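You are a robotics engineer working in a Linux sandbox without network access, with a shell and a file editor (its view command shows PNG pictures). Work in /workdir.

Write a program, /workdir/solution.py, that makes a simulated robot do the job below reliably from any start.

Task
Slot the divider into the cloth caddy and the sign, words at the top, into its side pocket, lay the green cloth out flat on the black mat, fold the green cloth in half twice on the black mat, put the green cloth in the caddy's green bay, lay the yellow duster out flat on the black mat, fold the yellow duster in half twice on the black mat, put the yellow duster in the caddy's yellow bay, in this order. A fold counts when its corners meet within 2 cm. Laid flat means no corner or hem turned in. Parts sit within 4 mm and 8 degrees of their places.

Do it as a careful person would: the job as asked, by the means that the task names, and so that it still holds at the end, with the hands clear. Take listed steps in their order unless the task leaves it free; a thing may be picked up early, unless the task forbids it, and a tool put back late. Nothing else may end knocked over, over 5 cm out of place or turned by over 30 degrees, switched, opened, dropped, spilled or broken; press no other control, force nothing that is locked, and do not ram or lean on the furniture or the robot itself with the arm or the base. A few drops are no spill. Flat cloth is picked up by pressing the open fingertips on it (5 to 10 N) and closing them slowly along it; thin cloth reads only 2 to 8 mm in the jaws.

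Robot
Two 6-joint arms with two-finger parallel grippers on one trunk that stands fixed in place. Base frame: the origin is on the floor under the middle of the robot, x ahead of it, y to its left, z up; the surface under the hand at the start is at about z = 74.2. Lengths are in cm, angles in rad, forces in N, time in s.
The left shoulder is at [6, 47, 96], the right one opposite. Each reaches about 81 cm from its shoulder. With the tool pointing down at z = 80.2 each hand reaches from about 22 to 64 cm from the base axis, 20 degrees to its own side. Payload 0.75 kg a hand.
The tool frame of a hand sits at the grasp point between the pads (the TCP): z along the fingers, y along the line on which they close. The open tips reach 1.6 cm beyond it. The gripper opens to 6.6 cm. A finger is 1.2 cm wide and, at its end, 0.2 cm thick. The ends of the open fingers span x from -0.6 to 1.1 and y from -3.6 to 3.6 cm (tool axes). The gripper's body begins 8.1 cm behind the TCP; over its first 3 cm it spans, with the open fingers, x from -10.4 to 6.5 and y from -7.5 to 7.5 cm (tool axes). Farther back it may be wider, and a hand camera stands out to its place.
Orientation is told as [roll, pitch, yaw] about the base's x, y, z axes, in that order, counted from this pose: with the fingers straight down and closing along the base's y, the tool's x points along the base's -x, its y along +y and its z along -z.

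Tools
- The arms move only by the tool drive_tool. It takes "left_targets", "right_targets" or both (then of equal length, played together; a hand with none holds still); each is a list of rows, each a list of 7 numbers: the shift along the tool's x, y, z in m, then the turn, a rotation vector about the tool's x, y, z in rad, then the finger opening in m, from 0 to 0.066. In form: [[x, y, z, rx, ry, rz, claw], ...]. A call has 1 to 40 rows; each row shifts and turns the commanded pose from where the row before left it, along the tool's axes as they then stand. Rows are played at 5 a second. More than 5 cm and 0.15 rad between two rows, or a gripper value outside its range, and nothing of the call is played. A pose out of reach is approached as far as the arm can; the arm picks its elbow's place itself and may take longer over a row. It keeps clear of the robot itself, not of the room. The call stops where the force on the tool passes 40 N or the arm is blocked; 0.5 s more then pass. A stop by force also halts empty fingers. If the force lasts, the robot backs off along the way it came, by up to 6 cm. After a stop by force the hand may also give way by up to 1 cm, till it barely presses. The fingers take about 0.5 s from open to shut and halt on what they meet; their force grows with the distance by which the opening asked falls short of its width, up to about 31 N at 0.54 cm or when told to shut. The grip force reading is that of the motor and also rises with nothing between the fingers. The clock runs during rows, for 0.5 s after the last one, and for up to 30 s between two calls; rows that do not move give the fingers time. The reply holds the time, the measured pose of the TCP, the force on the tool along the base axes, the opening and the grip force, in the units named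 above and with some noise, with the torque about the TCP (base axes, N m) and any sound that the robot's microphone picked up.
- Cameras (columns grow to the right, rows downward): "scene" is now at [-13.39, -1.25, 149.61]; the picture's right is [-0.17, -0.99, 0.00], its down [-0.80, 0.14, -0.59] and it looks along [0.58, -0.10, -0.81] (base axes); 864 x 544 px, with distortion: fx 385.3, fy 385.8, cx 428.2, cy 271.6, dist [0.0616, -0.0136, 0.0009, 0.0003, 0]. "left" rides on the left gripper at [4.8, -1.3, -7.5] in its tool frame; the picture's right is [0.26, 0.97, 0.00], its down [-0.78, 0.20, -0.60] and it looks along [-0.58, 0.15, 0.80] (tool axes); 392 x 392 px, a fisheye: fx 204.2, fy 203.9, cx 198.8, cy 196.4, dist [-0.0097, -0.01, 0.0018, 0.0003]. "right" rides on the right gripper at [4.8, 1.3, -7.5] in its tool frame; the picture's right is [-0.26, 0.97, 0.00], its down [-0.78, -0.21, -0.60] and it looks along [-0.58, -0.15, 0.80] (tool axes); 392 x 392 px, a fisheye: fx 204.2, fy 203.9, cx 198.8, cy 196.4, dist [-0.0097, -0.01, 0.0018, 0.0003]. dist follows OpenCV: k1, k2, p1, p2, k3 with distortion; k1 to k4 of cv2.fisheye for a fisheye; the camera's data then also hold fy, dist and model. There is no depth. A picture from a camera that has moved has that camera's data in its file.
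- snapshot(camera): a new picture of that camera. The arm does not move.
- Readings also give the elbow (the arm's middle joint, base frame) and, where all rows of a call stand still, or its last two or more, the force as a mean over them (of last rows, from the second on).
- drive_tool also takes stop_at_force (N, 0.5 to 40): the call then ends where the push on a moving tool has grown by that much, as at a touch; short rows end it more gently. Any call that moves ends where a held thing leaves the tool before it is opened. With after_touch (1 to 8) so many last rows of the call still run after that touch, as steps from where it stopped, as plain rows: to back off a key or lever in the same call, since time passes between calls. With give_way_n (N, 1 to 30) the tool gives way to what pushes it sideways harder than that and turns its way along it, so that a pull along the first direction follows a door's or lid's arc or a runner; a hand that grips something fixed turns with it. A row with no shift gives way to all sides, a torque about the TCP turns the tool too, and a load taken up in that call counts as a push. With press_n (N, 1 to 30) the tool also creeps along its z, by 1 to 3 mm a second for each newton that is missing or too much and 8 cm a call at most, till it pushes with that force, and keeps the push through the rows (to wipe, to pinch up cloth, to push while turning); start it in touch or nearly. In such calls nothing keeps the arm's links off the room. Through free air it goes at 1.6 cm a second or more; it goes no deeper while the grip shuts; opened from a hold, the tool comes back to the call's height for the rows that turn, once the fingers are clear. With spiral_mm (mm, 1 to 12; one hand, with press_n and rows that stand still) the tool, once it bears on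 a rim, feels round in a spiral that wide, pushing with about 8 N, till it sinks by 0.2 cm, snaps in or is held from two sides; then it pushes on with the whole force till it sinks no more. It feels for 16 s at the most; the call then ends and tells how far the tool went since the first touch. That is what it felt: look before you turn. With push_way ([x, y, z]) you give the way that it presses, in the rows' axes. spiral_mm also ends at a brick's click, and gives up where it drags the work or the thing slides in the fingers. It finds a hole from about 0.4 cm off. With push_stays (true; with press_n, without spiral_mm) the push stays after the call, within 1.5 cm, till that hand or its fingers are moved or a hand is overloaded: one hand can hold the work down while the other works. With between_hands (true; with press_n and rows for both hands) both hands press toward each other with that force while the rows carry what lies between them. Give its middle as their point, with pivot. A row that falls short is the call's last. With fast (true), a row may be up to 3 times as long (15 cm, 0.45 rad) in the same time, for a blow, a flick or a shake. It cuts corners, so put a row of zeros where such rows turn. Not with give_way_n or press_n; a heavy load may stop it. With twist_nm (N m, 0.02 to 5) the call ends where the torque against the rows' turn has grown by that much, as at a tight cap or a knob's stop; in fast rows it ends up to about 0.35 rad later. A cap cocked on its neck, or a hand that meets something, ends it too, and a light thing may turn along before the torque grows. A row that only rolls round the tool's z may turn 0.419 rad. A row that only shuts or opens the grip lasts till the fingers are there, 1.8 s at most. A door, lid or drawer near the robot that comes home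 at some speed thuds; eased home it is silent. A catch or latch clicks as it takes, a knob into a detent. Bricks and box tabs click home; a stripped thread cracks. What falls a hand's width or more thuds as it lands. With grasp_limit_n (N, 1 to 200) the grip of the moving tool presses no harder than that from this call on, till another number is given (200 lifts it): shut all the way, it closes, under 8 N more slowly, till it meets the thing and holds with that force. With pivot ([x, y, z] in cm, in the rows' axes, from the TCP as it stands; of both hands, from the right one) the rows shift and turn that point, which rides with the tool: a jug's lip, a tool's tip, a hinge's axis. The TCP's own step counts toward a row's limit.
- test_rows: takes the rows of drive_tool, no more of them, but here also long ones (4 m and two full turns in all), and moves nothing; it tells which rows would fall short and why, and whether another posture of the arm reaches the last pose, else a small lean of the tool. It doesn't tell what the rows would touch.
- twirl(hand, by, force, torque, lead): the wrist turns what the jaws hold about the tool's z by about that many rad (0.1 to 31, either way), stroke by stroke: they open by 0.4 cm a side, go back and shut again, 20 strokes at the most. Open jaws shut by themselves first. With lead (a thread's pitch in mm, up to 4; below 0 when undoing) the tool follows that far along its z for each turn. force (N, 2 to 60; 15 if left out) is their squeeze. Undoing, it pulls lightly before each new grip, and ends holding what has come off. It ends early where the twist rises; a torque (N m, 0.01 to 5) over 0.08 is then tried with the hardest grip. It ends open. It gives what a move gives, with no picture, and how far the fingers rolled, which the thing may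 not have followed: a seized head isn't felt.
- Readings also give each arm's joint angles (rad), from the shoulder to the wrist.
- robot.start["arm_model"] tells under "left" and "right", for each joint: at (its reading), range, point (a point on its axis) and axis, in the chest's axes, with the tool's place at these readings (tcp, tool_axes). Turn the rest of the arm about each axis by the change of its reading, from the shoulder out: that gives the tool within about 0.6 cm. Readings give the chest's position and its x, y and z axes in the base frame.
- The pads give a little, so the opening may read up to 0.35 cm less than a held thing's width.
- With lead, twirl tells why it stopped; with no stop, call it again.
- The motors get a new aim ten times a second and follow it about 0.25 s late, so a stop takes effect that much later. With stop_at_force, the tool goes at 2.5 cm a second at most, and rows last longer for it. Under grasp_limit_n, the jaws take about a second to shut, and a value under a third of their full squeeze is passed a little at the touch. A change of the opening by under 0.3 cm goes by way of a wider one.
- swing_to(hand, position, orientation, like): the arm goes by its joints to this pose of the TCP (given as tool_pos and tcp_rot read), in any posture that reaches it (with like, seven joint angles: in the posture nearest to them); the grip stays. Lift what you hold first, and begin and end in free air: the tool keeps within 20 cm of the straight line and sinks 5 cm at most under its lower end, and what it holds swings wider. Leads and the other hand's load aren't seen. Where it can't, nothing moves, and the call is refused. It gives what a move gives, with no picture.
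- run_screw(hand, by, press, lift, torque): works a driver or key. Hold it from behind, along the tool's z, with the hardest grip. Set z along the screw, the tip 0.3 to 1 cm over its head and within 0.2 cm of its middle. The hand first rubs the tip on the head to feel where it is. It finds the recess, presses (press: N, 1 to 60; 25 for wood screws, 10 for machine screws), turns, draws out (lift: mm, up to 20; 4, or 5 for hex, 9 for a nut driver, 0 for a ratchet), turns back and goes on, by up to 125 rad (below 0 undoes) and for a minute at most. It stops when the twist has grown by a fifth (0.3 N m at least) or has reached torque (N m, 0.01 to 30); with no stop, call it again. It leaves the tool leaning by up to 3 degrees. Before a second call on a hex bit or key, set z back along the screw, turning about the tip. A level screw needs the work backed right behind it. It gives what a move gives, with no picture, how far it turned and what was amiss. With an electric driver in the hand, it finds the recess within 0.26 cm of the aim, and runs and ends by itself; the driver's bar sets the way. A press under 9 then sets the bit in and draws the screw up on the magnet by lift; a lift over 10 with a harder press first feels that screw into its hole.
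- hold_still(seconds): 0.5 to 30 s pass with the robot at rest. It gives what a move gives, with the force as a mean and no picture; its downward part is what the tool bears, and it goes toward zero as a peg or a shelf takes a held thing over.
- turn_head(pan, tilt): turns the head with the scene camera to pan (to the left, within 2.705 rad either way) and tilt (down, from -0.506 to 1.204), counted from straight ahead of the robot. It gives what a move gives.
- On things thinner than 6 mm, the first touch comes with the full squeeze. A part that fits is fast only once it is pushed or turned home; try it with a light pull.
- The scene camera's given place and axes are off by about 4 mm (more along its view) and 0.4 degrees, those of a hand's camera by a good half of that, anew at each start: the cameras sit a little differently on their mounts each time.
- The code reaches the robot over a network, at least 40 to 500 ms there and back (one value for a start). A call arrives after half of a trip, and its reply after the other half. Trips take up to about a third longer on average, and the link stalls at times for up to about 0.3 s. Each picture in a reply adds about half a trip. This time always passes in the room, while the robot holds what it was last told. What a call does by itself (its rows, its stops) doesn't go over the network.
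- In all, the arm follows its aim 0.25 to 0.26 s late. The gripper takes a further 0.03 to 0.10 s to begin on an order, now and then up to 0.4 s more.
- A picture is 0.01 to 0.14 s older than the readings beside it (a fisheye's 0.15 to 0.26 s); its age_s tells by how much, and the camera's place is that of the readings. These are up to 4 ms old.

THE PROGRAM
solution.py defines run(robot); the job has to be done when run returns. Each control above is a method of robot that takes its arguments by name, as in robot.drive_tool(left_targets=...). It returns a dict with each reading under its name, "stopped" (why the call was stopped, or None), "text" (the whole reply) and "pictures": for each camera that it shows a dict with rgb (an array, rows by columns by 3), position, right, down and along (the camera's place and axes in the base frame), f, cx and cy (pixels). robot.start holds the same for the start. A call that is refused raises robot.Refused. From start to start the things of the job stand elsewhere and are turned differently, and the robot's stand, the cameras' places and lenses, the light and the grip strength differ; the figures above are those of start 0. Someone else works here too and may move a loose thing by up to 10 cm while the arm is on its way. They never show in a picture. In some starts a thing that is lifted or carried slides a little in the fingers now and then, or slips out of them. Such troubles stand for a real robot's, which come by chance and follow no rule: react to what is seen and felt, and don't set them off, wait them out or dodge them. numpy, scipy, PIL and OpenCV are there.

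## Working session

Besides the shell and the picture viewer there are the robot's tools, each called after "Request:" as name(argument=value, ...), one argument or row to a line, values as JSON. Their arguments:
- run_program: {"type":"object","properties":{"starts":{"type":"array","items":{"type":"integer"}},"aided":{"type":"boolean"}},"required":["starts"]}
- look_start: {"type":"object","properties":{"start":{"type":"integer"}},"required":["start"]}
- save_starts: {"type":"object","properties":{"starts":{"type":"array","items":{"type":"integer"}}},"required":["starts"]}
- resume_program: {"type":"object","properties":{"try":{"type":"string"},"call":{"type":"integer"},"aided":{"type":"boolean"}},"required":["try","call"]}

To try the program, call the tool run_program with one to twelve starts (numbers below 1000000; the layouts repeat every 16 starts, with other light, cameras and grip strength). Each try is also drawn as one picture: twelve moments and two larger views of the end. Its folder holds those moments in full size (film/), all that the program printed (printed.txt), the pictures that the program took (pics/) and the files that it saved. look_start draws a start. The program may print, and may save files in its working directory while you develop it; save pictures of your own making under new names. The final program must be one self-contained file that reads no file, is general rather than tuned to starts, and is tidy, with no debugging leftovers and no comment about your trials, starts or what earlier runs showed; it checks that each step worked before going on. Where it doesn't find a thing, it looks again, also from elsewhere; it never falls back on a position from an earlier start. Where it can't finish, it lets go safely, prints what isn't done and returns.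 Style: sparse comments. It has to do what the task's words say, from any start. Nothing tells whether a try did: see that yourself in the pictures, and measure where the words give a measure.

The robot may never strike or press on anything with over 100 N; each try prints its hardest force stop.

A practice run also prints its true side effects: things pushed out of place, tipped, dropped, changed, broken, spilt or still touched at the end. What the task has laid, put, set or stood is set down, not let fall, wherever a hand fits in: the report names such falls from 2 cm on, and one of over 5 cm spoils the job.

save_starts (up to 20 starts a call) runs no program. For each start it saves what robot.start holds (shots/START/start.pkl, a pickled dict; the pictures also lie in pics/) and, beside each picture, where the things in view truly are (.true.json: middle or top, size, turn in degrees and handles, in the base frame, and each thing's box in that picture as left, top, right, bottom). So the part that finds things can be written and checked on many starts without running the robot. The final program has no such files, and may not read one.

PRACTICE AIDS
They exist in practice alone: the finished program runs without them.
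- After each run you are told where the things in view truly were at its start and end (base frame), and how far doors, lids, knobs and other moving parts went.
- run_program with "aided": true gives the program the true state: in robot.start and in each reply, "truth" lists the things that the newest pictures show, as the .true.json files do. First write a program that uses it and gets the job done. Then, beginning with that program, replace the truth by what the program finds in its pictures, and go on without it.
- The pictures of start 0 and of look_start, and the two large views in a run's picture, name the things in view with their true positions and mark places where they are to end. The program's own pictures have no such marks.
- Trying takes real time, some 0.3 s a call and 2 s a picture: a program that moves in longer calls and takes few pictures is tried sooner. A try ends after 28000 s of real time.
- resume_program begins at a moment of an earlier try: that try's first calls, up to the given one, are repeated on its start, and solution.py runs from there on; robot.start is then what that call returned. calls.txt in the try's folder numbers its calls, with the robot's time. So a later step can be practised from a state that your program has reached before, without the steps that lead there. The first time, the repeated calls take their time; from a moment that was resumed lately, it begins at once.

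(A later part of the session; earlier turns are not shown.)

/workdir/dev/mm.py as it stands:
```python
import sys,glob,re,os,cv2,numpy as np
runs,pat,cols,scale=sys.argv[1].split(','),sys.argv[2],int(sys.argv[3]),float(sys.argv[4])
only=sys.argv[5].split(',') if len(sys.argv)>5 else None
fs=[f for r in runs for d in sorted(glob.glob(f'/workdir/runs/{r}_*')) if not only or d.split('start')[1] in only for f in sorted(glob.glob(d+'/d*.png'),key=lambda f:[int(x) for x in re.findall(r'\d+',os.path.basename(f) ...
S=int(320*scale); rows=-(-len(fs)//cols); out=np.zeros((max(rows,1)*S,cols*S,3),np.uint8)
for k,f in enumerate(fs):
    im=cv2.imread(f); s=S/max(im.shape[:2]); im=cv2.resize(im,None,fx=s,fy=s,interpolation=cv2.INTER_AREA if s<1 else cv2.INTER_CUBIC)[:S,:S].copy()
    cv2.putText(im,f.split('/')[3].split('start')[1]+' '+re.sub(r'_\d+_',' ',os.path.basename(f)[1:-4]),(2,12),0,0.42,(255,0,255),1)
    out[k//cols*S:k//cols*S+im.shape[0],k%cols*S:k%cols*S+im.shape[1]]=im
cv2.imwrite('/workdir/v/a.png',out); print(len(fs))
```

View /workdir/v/a.png

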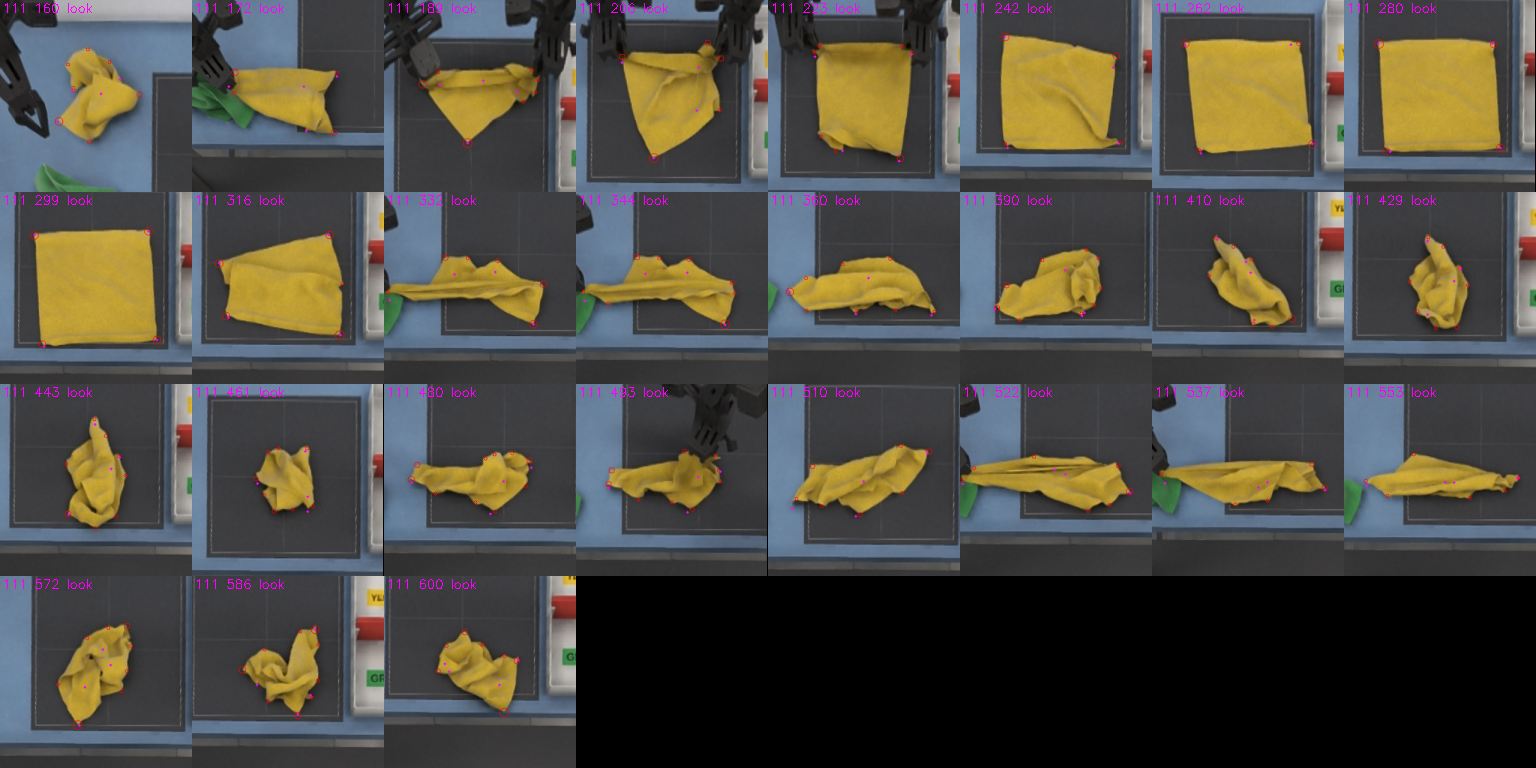

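```bash
cd /workdir; cat src/h_spread.py
```

```text
class Spreader:
    """Opens a cloth out: what trails when it is drawn over the mat is always one of its corners or hems."""

    def __init__(self, hands, colour, side, thickness):
        self.hands, self.world, self.rig = hands, hands.world, hands.rig
        self.colour, self.side, self.thickness = colour, side, thickness
        mat = self.world.mat.pos
        self.near = mat[0] - MAT_SIZE[0] / 2 + 2.0
        self.middle = mat[1] + np.clip(-mat[1], -1.5, 1.5)
        self.rng = np.random.default_rng(0)
        self.doubtful, self.stale, self.smoothed, self.crosswise, self.open_corner = [], 0, 0, False, None

    def square(self, outline):
        """The corners of the spread cloth, anticlockwise from the near right one, and by how much each falls short."""
        box = cv2.boxPoints(cv2.minAreaRect(outline.points.astype(np.float32)))
        box = np.array(sorted(box, key=lambda p: angle_of(p - outline.centre)), float)
        sides = np.linalg.norm(box - np.roll(box, 1, 0), axis=1)
        short = -outline.inside(box)
        P('   square', round(outline.area / self.side ** 2, 3), sides[:2], short, self.world.on_mat(outline))
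        spread = outline.area > 0.92 * self.side ** 2 and np.abs(sides - self.side).max() < 1.8 and short.max() < 3
        return (box, short) if spread and self.world.on_mat(outline, 0.5) else (None, None)

    @staticmethod
    def bulge(outline, a, b):
        return np.abs((outline.between(a, b) - a.xy) @ left_of(unit(b.xy - a.xy))).max()

    def hems(self, outline):
        """Pairs of corners that seem to be the ends of one hem, the likeliest first."""
        found = []
        for a, b in product(outline.corners, repeat=2):
            length = norm(a.xy - b.xy) / self.side
            if 0.72 < length < 1.07 and len(outline.between(a, b)) * outline.plan.step < 1.25 * length * self.side:
                nearness = left_of(unit(b.xy - a.xy))[0]
                score = a.quality + b.quality + 0.2 * abs(nearness) - 3 * max(0.97 - length, 0) - 0.15 * self.bulge(outline, a, b)
                score -= 0.5 * sum(norm(c.xy - xy) < 6 for c in (a, b) for xy in self.doubtful)
                if score > 0.3 and (nearness > -0.5 or not self.hands.held):
                    found.append((score + self.rng.uniform(0, 0.1), a, b))
        return sorted(found, key=lambda f: -f[0])

    def hem_pinches(self, outline):
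        hands, rig = self.hands, self.rig
        held, hands.held, pair = hands.held, {}, None
        for score, a, b in self.hems(outline)[:3]:
            P('   hem', round(score, 2), a.xy, b.xy)
            left, right = (a, b) if a.xy[1] > b.xy[1] else (b, a)
            pair = pair or hands.together(hands.edge_pinches(rig.left, outline, left, left is a),
                                          hands.edge_pinches(rig.right, outline, right, right is a))
        hands.held = held
        return pair

    def tip_pinch(self, arm, outline, depth, partner=None):
        """A pinch at the corner that lies farthest by the measure depth."""
        farthest = max((depth(c.xy) for c in outline.corners), default=0)
        found = []
        for corner in outline.corners:
            # seen from the head, raised folds look like corners on the far side
            hidden = max(-corner.inward @ unit(corner.xy), 0) * (outline.area < 0.4 * self.side ** 2 and partner is None)
            cost = 0.4 * (farthest - depth(corner.xy)) - corner.sharpness + hidden + self.rng.uniform(0, 0.2)
            # held exactly on its diagonal, a cloth hides one free corner under the other
            opposite = partner is not None and norm(corner.xy - partner) > self.side + 6.5
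            for ahead in (True, False) if cost < 2 else ():
                options = {"offsets": (5.0, 6.0, 4.0)} if opposite else {}
                for pinch in self.hands.edge_pinches(arm, outline, corner, ahead, **options)[:1]:
                    towards = 0 if partner is None else pinch.along @ unit(partner - pinch.point)
                    found.append((cost + 0.6 * pinch.cost - 0.5 * towards, pinch))
        return min(found, key=lambda f: f[0])[1] if found else None

    def take_one_layer(self, pinches, outline):
        """Where an edge pinch has caught several layers, a light one farther in takes only the top one."""
        hands, again = self.hands, []
        hands.take(pinches, outline, self.colour)
        for p in pinches:
            pose = p.pose.shifted(-2.2 * p.outer * unit(at(p.pose.axes[:, 1], 0.0)) + at(p.along, 0.0) * 1.5)
            if p.arm.width > 0.18 + 1.3 * self.thickness and p.arm.reaches(pose) and hands.room(p.arm, pose) > 0.8:
                again.append(Pinch(p.arm, pose, p.point, 0.0, p.along))
                again[-1].outer, again[-1].offset, again[-1].bite = p.outer, p.offset + 1.5, 5.7
        if again:
            hands.let_go(*(p.arm for p in again))
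            hands.take(again, outline, self.colour, 8.0)

    def any_pinch(self, outline):
        """A pinch somewhere on the cloth, for when no corner can be had."""
        hands, plan = self.hands, outline.plan
        spots = plan.xy[outline.field > min(2.5, 0.6 * outline.field.max())]
        for spot in spots[self.rng.permutation(len(spots))[:25]]:
            for arm, yaw in product(self.rig.arms, (0.0, np.pi / 2)):
                pinches = hands.ridge_pinches(arm, at(spot, SURFACE + 0.9), heading(self.world.caddy.yaw + yaw), 0.0, 5.5)
                if pinches and spot[0] > self.world.edge + 3:
                    return pinches[0]
        raise Mishap("the cloth is out of reach")

    def trail(self, arm):
        """One hand lets the cloth hang free and draws it out along the table."""
        hands, here, x = self.hands, arm.goal, self.near + 7.5
        top = self.side * 1.41
        if arm is self.rig.left:
            first, way = max(self.world.mat.pos[1] - 12, -12), ((0, top), (14, top - 14), (28, 12), (38, 4), (44, 2))
        else:
            first, way = self.world.mat.pos[1] + 10, ((-6, top), (0, top - 10), (-8, 14), (-16, 4), (-19, 2))
        tips = [np.array([x, first + y, SURFACE + z]) for y, z in way]
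        tips = [at(here.tip + share * (tips[0] - here.tip), SURFACE + z) for share, z in ((0.1, 16), (0.5, top - 5))] + tips
        path = [arm.reaching(tips[0], here.facing)]
        path += [arm.reaching(tip, -arm.side * max(abs(arm.bearing(tip)), 0.9), 0.15) for tip in tips[1:]]
        hands.carry({arm: path[:3]}, 20, rest=4)
        hands.carry({arm: path[3:]}, 20)
        self.crosswise = False
        if arm is self.rig.right:
            hands.let_go(arm)

    def spread(self):
        """Both hands let the cloth hang free, pull it taut and draw it onto the mat."""
        hands, arms = self.hands, self.rig.arms
        span = norm(arms[0].goal.tip - arms[1].goal.tip) - 0.3
        hang = np.array([self.near + 6, self.middle, SURFACE + self.side + 3])
        facings = hands.hang(hang, span)
        while span < 1.41 * self.side - 2:
            span += 2.0
            hands.both([hands.pair(hang, span, facings)], 8, rest=1)
            P('   span', round(span, 1), round(hands.span(), 1))
            if span - hands.span() > 0.8:
                break
        span = hands.span() - 0.6
        is_hem = abs(span + sum(p.offset for p in hands.held.values()) - self.side) < 3
        length = np.interp(span, [self.side - 2, 1.41 * self.side - 5], [self.side - 1.5, 0.75 * self.side])
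        # a pinched hem stays turned in unless it leads the way
        leading = np.array([hands.held[arm].outer * arm.goal.axes[0, 1] for arm in arms])
        towards = is_hem and (leading < 0).all()
        if towards:
            end = self.near + 1.5
            way = [(end + x, SURFACE + z, cant) for x, z, cant in (
                (length + 4, length + 2, -1), (length - 1, length - 2, -1), (0.6 * length, 0.58 * length, -1),
                (0.3 * length, 0.22 * length, -0.6), (3, 2.5, 0), (0, 1.2, 0))]
        else:
            end = self.near + length + 0.8
            way = [(x, z, cant * (x < end - 5)) for x, z, cant in hands.over_edge(length, end, 1.2)]
        middle = self.middle - is_hem * (hands.held[arms[0]].offset - hands.held[arms[1]].offset) / 2
        while middle < self.middle + 8 and hands.room(arms[1], hands.pair(at([end, middle], SURFACE), span, facings)[1].opened(4.5)) < 1.0:
            middle += 0.5
        pairs = [hands.pair(np.array([x, middle, z]), span, facings, cant=0.3 * cant) for x, z, cant in way]
        P('   spread', round(span, 1), 'hem', is_hem, 'leading', leading, 'middle', middle)
        hands.both(pairs[:1], 15, rest=3)
        hands.both(pairs[1:], [20] * (len(pairs) - 2) + [10])
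        self.doubtful = [arm.goal.tip[:2] for arm, lead in zip(arms, leading) if (lead < 0) != towards]
        self.crosswise = not is_hem
        if is_hem:
            hands.let_go(*arms)

    def strokes(self, arm, corner, centre):
        """Ways of stroking out over a corner, the best first."""
        for skew in (0.0, 0.3, -0.3, 0.55, -0.55):
            outward = heading(angle_of(corner - centre) + skew)
            start = corner + 1.9 * unit(centre - corner) - 3.0 * outward
            found = []
            for p in self.hands.ridge_pinches(arm, at(start, SURFACE), left_of(outward), 0.0, 0.6, cant=-X.scant):
                end, p.along = p.pose.shifted(at(2.8 * outward, 0.0), 6.2), outward
                if self.hands.room(arm, end) > 0.5 and arm.reaches(end):
                    found.append(p)
            if found:
                break
        return found

    def smooth(self, outline, corners, short):
        for pair in ((3, 0), (2, 1)):
            options = [self.strokes(arm, corners[k], corners.mean(0)) for arm, k in zip(self.rig.arms, pair) if short[k] > X.short]
            pinches = len(options) > 1 and self.hands.together(*options) or [found[0] for found in options if found][:1]
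            P('   smooth', [len(found) for found in options], len(pinches))
            if pinches:
                self.hands.stroke(pinches, outline, self.colour)

    def open_further(self, outline):
        hands, rig, held = self.hands, self.rig, list(self.hands.held)
        share, hint, self.open_corner, self.smoothed = outline.area / self.side ** 2, self.open_corner, None, 0
        self.stale = 0 if share > 0.8 else self.stale
        pinches = self.hem_pinches(outline) if share > 0.48 and len(held) != 1 and self.stale < 2 else None
        if pinches:
            self.stale += 1
            hands.let_go(*held)
            self.take_one_layer(pinches, outline)
            return self.spread()
        if held:
            keeper = min(held[::-1], key=lambda arm: hands.held[arm].offset > 3.5 or not hands.held[arm].outer)
            hold = keeper.goal.tip[:2]
            hands.let_go(*(arm for arm in held if arm is not keeper))
            pinch = self.tip_pinch(rig.other(keeper), outline, (lambda xy: -xy[0]) if self.crosswise else lambda xy: norm(xy - hold), hold)
            if pinch is None or norm(pinch.point - hold) < 14 or len(hands.missed) > 1:
                return hands.let_go(keeper)
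            self.take_one_layer([pinch], outline) if self.crosswise else hands.take([pinch], outline, self.colour)
            return self.spread()
        self.stale = 0
        pinch = len(hands.missed) < 3 and self.tip_pinch(rig.left, outline, lambda xy: 0.0 if hint is None else -norm(xy - hint))
        if pinch and (hint is not None or share > 0.4):
            self.take_one_layer([pinch], outline)
        else:
            pinch = pinch or self.any_pinch(outline)
            hands.take([pinch], outline, self.colour)
        return self.trail(pinch.arm)

    def carry_on(self):
        """After a mishap: a corner that is still held is kept for the next step."""
        hands = self.hands
        try:
            hands.lift_free()
            if len(hands.held) == 1:
                arm, = hands.held
                if arm.goal.tip[2] > SURFACE + 5:
                    hands.stand_by()
                    self.trail(arm)
                return
        except Mishap:
            pass
        hands.recover()

    def work_on(self, outline):
        """Takes the next step towards a flat cloth; gives its corners once it is."""
        corners, short = (None, None) if self.hands.held else self.square(outline)
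        if corners is not None:
            measure(TOP[0], 'flat%d' % self.smoothed, outline); P('M   short', short)
            if short.max() > X.short and self.smoothed < X.smooth:
                self.smoothed += 1
                return self.smooth(outline, corners, short)
            if short.max() < X.accept:
                return corners
        self.open_further(outline)
        return None
```

```bash
cd /workdir; python dev/mm.py 088 'look' 10 0.48 109,101; grep -E 'square|hem |spread|mishap|pinched' runs/088_start109/log.txt | cut -c1-110 | head -90
```

```text
57
   square 0.337 [18.8  16.91] [2.75 1.66 1.09 3.7 ] False
   pinched left 0.45 at [61.25 24.41] [ 0.    0.59 -0.06] [ 1.9 -1.  11.1] 349.1
   pinched right 0.21 at [41.33  9.25] [-0.1   0.26  0.56] [-1.8 -2.3 11.5] 378.3
   spread 30.3 hem False leading [-0.63  1.  ] middle 2.282214508150249
   hem 0.62 [37.12  4.77] [ 54.98 -14.86]
   pinched left 0.18 at [38.15  3.67] [ 0.17  0.06 -0.01] [-0.4  2.1 10.6] 423.0
   pinched right 0.24 at [ 52.82 -11.47] [0.37 0.15 0.32] [-3.4 -2.3 10.7] 423.0
   spread 22.3 hem True leading [-1. -1.] middle 3.532214508150249
   square 0.878 [27.11 26.7 ] [0.98 1.14 2.71 2.17] True
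   hem 1.2 [31.55 -9.92] [56.25 -8.51]
   hem 0.93 [56.25 -8.51] [52.65 18.36]
   hem 0.89 [31.07 16.4 ] [31.55 -9.92]
   pinched left 0.27 at [53.48 17.11] [-0.44 -0.37 -0.03] [-1.9 -0.2 14.3] 467.4
   pinched right 0.24 at [56.39 -7.07] [-0.03  0.69  0.47] [-5.8 -2.8 12. ] 467.4
   spread 23.5 hem True leading [1. 1.] middle 2.282214508150249
   square 0.86 [27.69 25.77] [0.43 0.93 1.03 1.93] True
   hem 1.32 [ 59.36 -11.42] [59.54 15.47]
   hem 0.87 [36.77 16.26] [ 33.64 -10.63]
   hem 0.85 [ 33.64 -10.63] [ 59.36 -11.42]
   pinched left 0.27 at [36.04 14.94] [0.01 0.13 0.02] [-2.   0.8  9.4] 511.6
   pinched right 0.75 at [33.64 -9.12] [0.58 0.08 0.22] [-1.3 -2.5 12.3] 511.6
   spread 25.3 hem True leading [-1. -1.] middle 2.282214508150249
   square 0.878 [27.6  26.15] [0.52 0.89 0.66 2.25] True
   hem 1.2 [ 55.23 -10.07] [53.35 16.77]
   hem 0.68 [30.43 15.65] [ 29.67 -11.18]
   hem 0.61 [ 29.67 -11.18] [ 55.23 -10.07]
   pinched left 0.78 at [53.67 15.3 ] [-0.66 -0.26 -0.1 ] [-2.6  1.3 12.1] 556.0
   pinched right 0.18 at [55.13 -8.57] [0.15 0.39 0.57] [-1.6 -0.3 10.2] 556.0
   pinched left 0.0 at [53.67 15.3 ] [-0.19  0.26 -0.01] [-3.3  2.5  7.6] 577.9
M   mishap 278 the cloth slipped
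   pinched left 0.24 at [33.24 15.82] [-0.11 -0.12 -0.11] [-2.4  2.2 11. ] 603.0
   spread 36.8 hem False leading [1. 1.] middle 4.782214508150249
   pinched right 0.48 at [36.91  5.33] [0.84 0.09 0.35] [ 6.7  8.8 10. ] 644.7
   spread 22.3 hem True leading [-0.07 -1.  ] middle 2.282214508150249
   square 0.693 [26.78 26.44] [0.9  1.34 4.51 5.9 ] True
   hem 0.74 [54.96 -5.7 ] [44.69 19.57]
   hem 0.43 [ 30.95 -11.13] [54.96 -5.7 ]
   pinched left 1.11 at [45.8  18.55] [-0.27 -0.48 -0.06] [-0.7 -2.7 14. ] 689.6
   pinched right 0.21 at [55.38 -4.26] [0.31 0.44 0.55] [-6.2 -3.7 12.1] 689.6
   pinched left 0.0 at [45.8  18.55] [ 0.28  0.59 -0.  ] [ 1.6 -0.8 10. ] 709.6
M   mishap 336 the cloth slipped
   pinched left 0.69 at [31.11  9.56] [ 0.44 -0.05 -0.03] [ 1.5 -0.8 13. ] 735.4
   spread 28.7 hem False leading [-1.  1.] middle 2.282214508150249
   pinched right 0.21 at [39.89  2.  ] [ 0.71 -0.15  0.21] [ 5.5  5.  13.3] 772.1
   spread 21.4 hem False leading [-0.99 -1.  ] middle 2.782214508150249
   pinched left 0.27 at [34.56 -1.69] [ 0.64  0.37 -0.31] [-2.4  5.8 13.4] 812.6
   spread 23.4 hem True leading [-1.  -0.8] middle 2.282214508150249
   square 0.712 [25.98 27.57] [0.38 5.28 3.51 1.98] True
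   pinched left 0.21 at [53.84 13.65] [-0.26 -0.06 -0.1 ] [-5.9  4.1 10.9] 852.3
   pinched right 0.18 at [30.88  7.27] [0.33 0.17 0.22] [ 3.6  6.5 12.4] 879.8
   spread 37.1 hem False leading [ 0.61 -1.  ] middle 5.282214508150249
   pinched left 0.36 at [38.57  4.53] [ 0.41  0.27 -0.17] [-0.7  2.1 11.1] 925.7
   spread 22.3 hem True leading [-1.  -0.9] middle 2.282214508150249
   square 0.482 [38.04 17.19] [10.67  0.56  0.91 11.43] False
   pinched left 0.21 at [52.21 17.63] [-0.2  -0.08 -0.07] [ 3.6 -2.7 12.4] 964.4
   pinched right 0.3 at [41.15  6.47] [-0.42  0.93  0.53] [-4.4 -4.  14.5] 995.6
   spread 31.8 hem False leading [0.42 1.  ] middle 2.782214508150249
   hem 0.41 [ 54.41 -11.91] [56.52 17.46]
   pinched left 0.33 at [56.62 15.96] [-0.6   0.17 -0.02] [-0.5 -0.9 10.8] 1038.2
   pinched right 0.33 at [ 54.58 -10.42] [0.08 0.27 0.33] [ 3.8  2.6 11.6] 1038.2
   spread 29.9 hem False leading [1. 1.] middle 2.282214508150249
   pinched left 0.24 at [41.87 -1.91] [0.39 0.2  0.2 ] [-0.9  3.8 10.4] 1074.4
   spread 16.8 hem False leading [-1.  1.] middle 2.782214508150249
   hem 0.94 [33.05 10.1 ] [ 44.13 -11.92]
   pinched left 0.24 at [34.14  8.17] [0.36 0.2  0.06] [-1.   2.7  8. ] 1114.1
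   pinched right 0.3 at [ 43.36 -10.63] [0.53 0.28 0.34] [ 2.9  2.7 12.3] 1114.1
   spread 20.2 hem False leading [-1. -1.] middle 3.282214508150249
   pinched left 0.36 at [35.52 -6.58] [ 0.43  0.06 -0.01] [-0.7  1.8 10.3] 1153.0
   spread 23.5 hem True leading [-1.  -0.9] middle 2.282214508150249
   square 0.657 [25.89 23.04] [0.84 3.06 2.05 1.11] True
   pinched left 0.33 at [29.99 12.87] [ 0.12 -0.15 -0.04] [-0.5  1.9 12.7] 1192.3
   pinched right 0.24 at [41.84  8.  ] [-0.14  0.8   0.53] [-2.6 -1.2  9.9] 1220.0
   spread 33.9 hem False leading [-0.78  1.  ] middle 3.782214508150249
   pinched left 0.27 at [36.16  3.25] [ 0.66  0.28 -0.23] [ 2.6 -0.6 11.6] 1260.3
   spread 21.7 hem True leading [-1.    0.98] middle 2.6322145081502493
```

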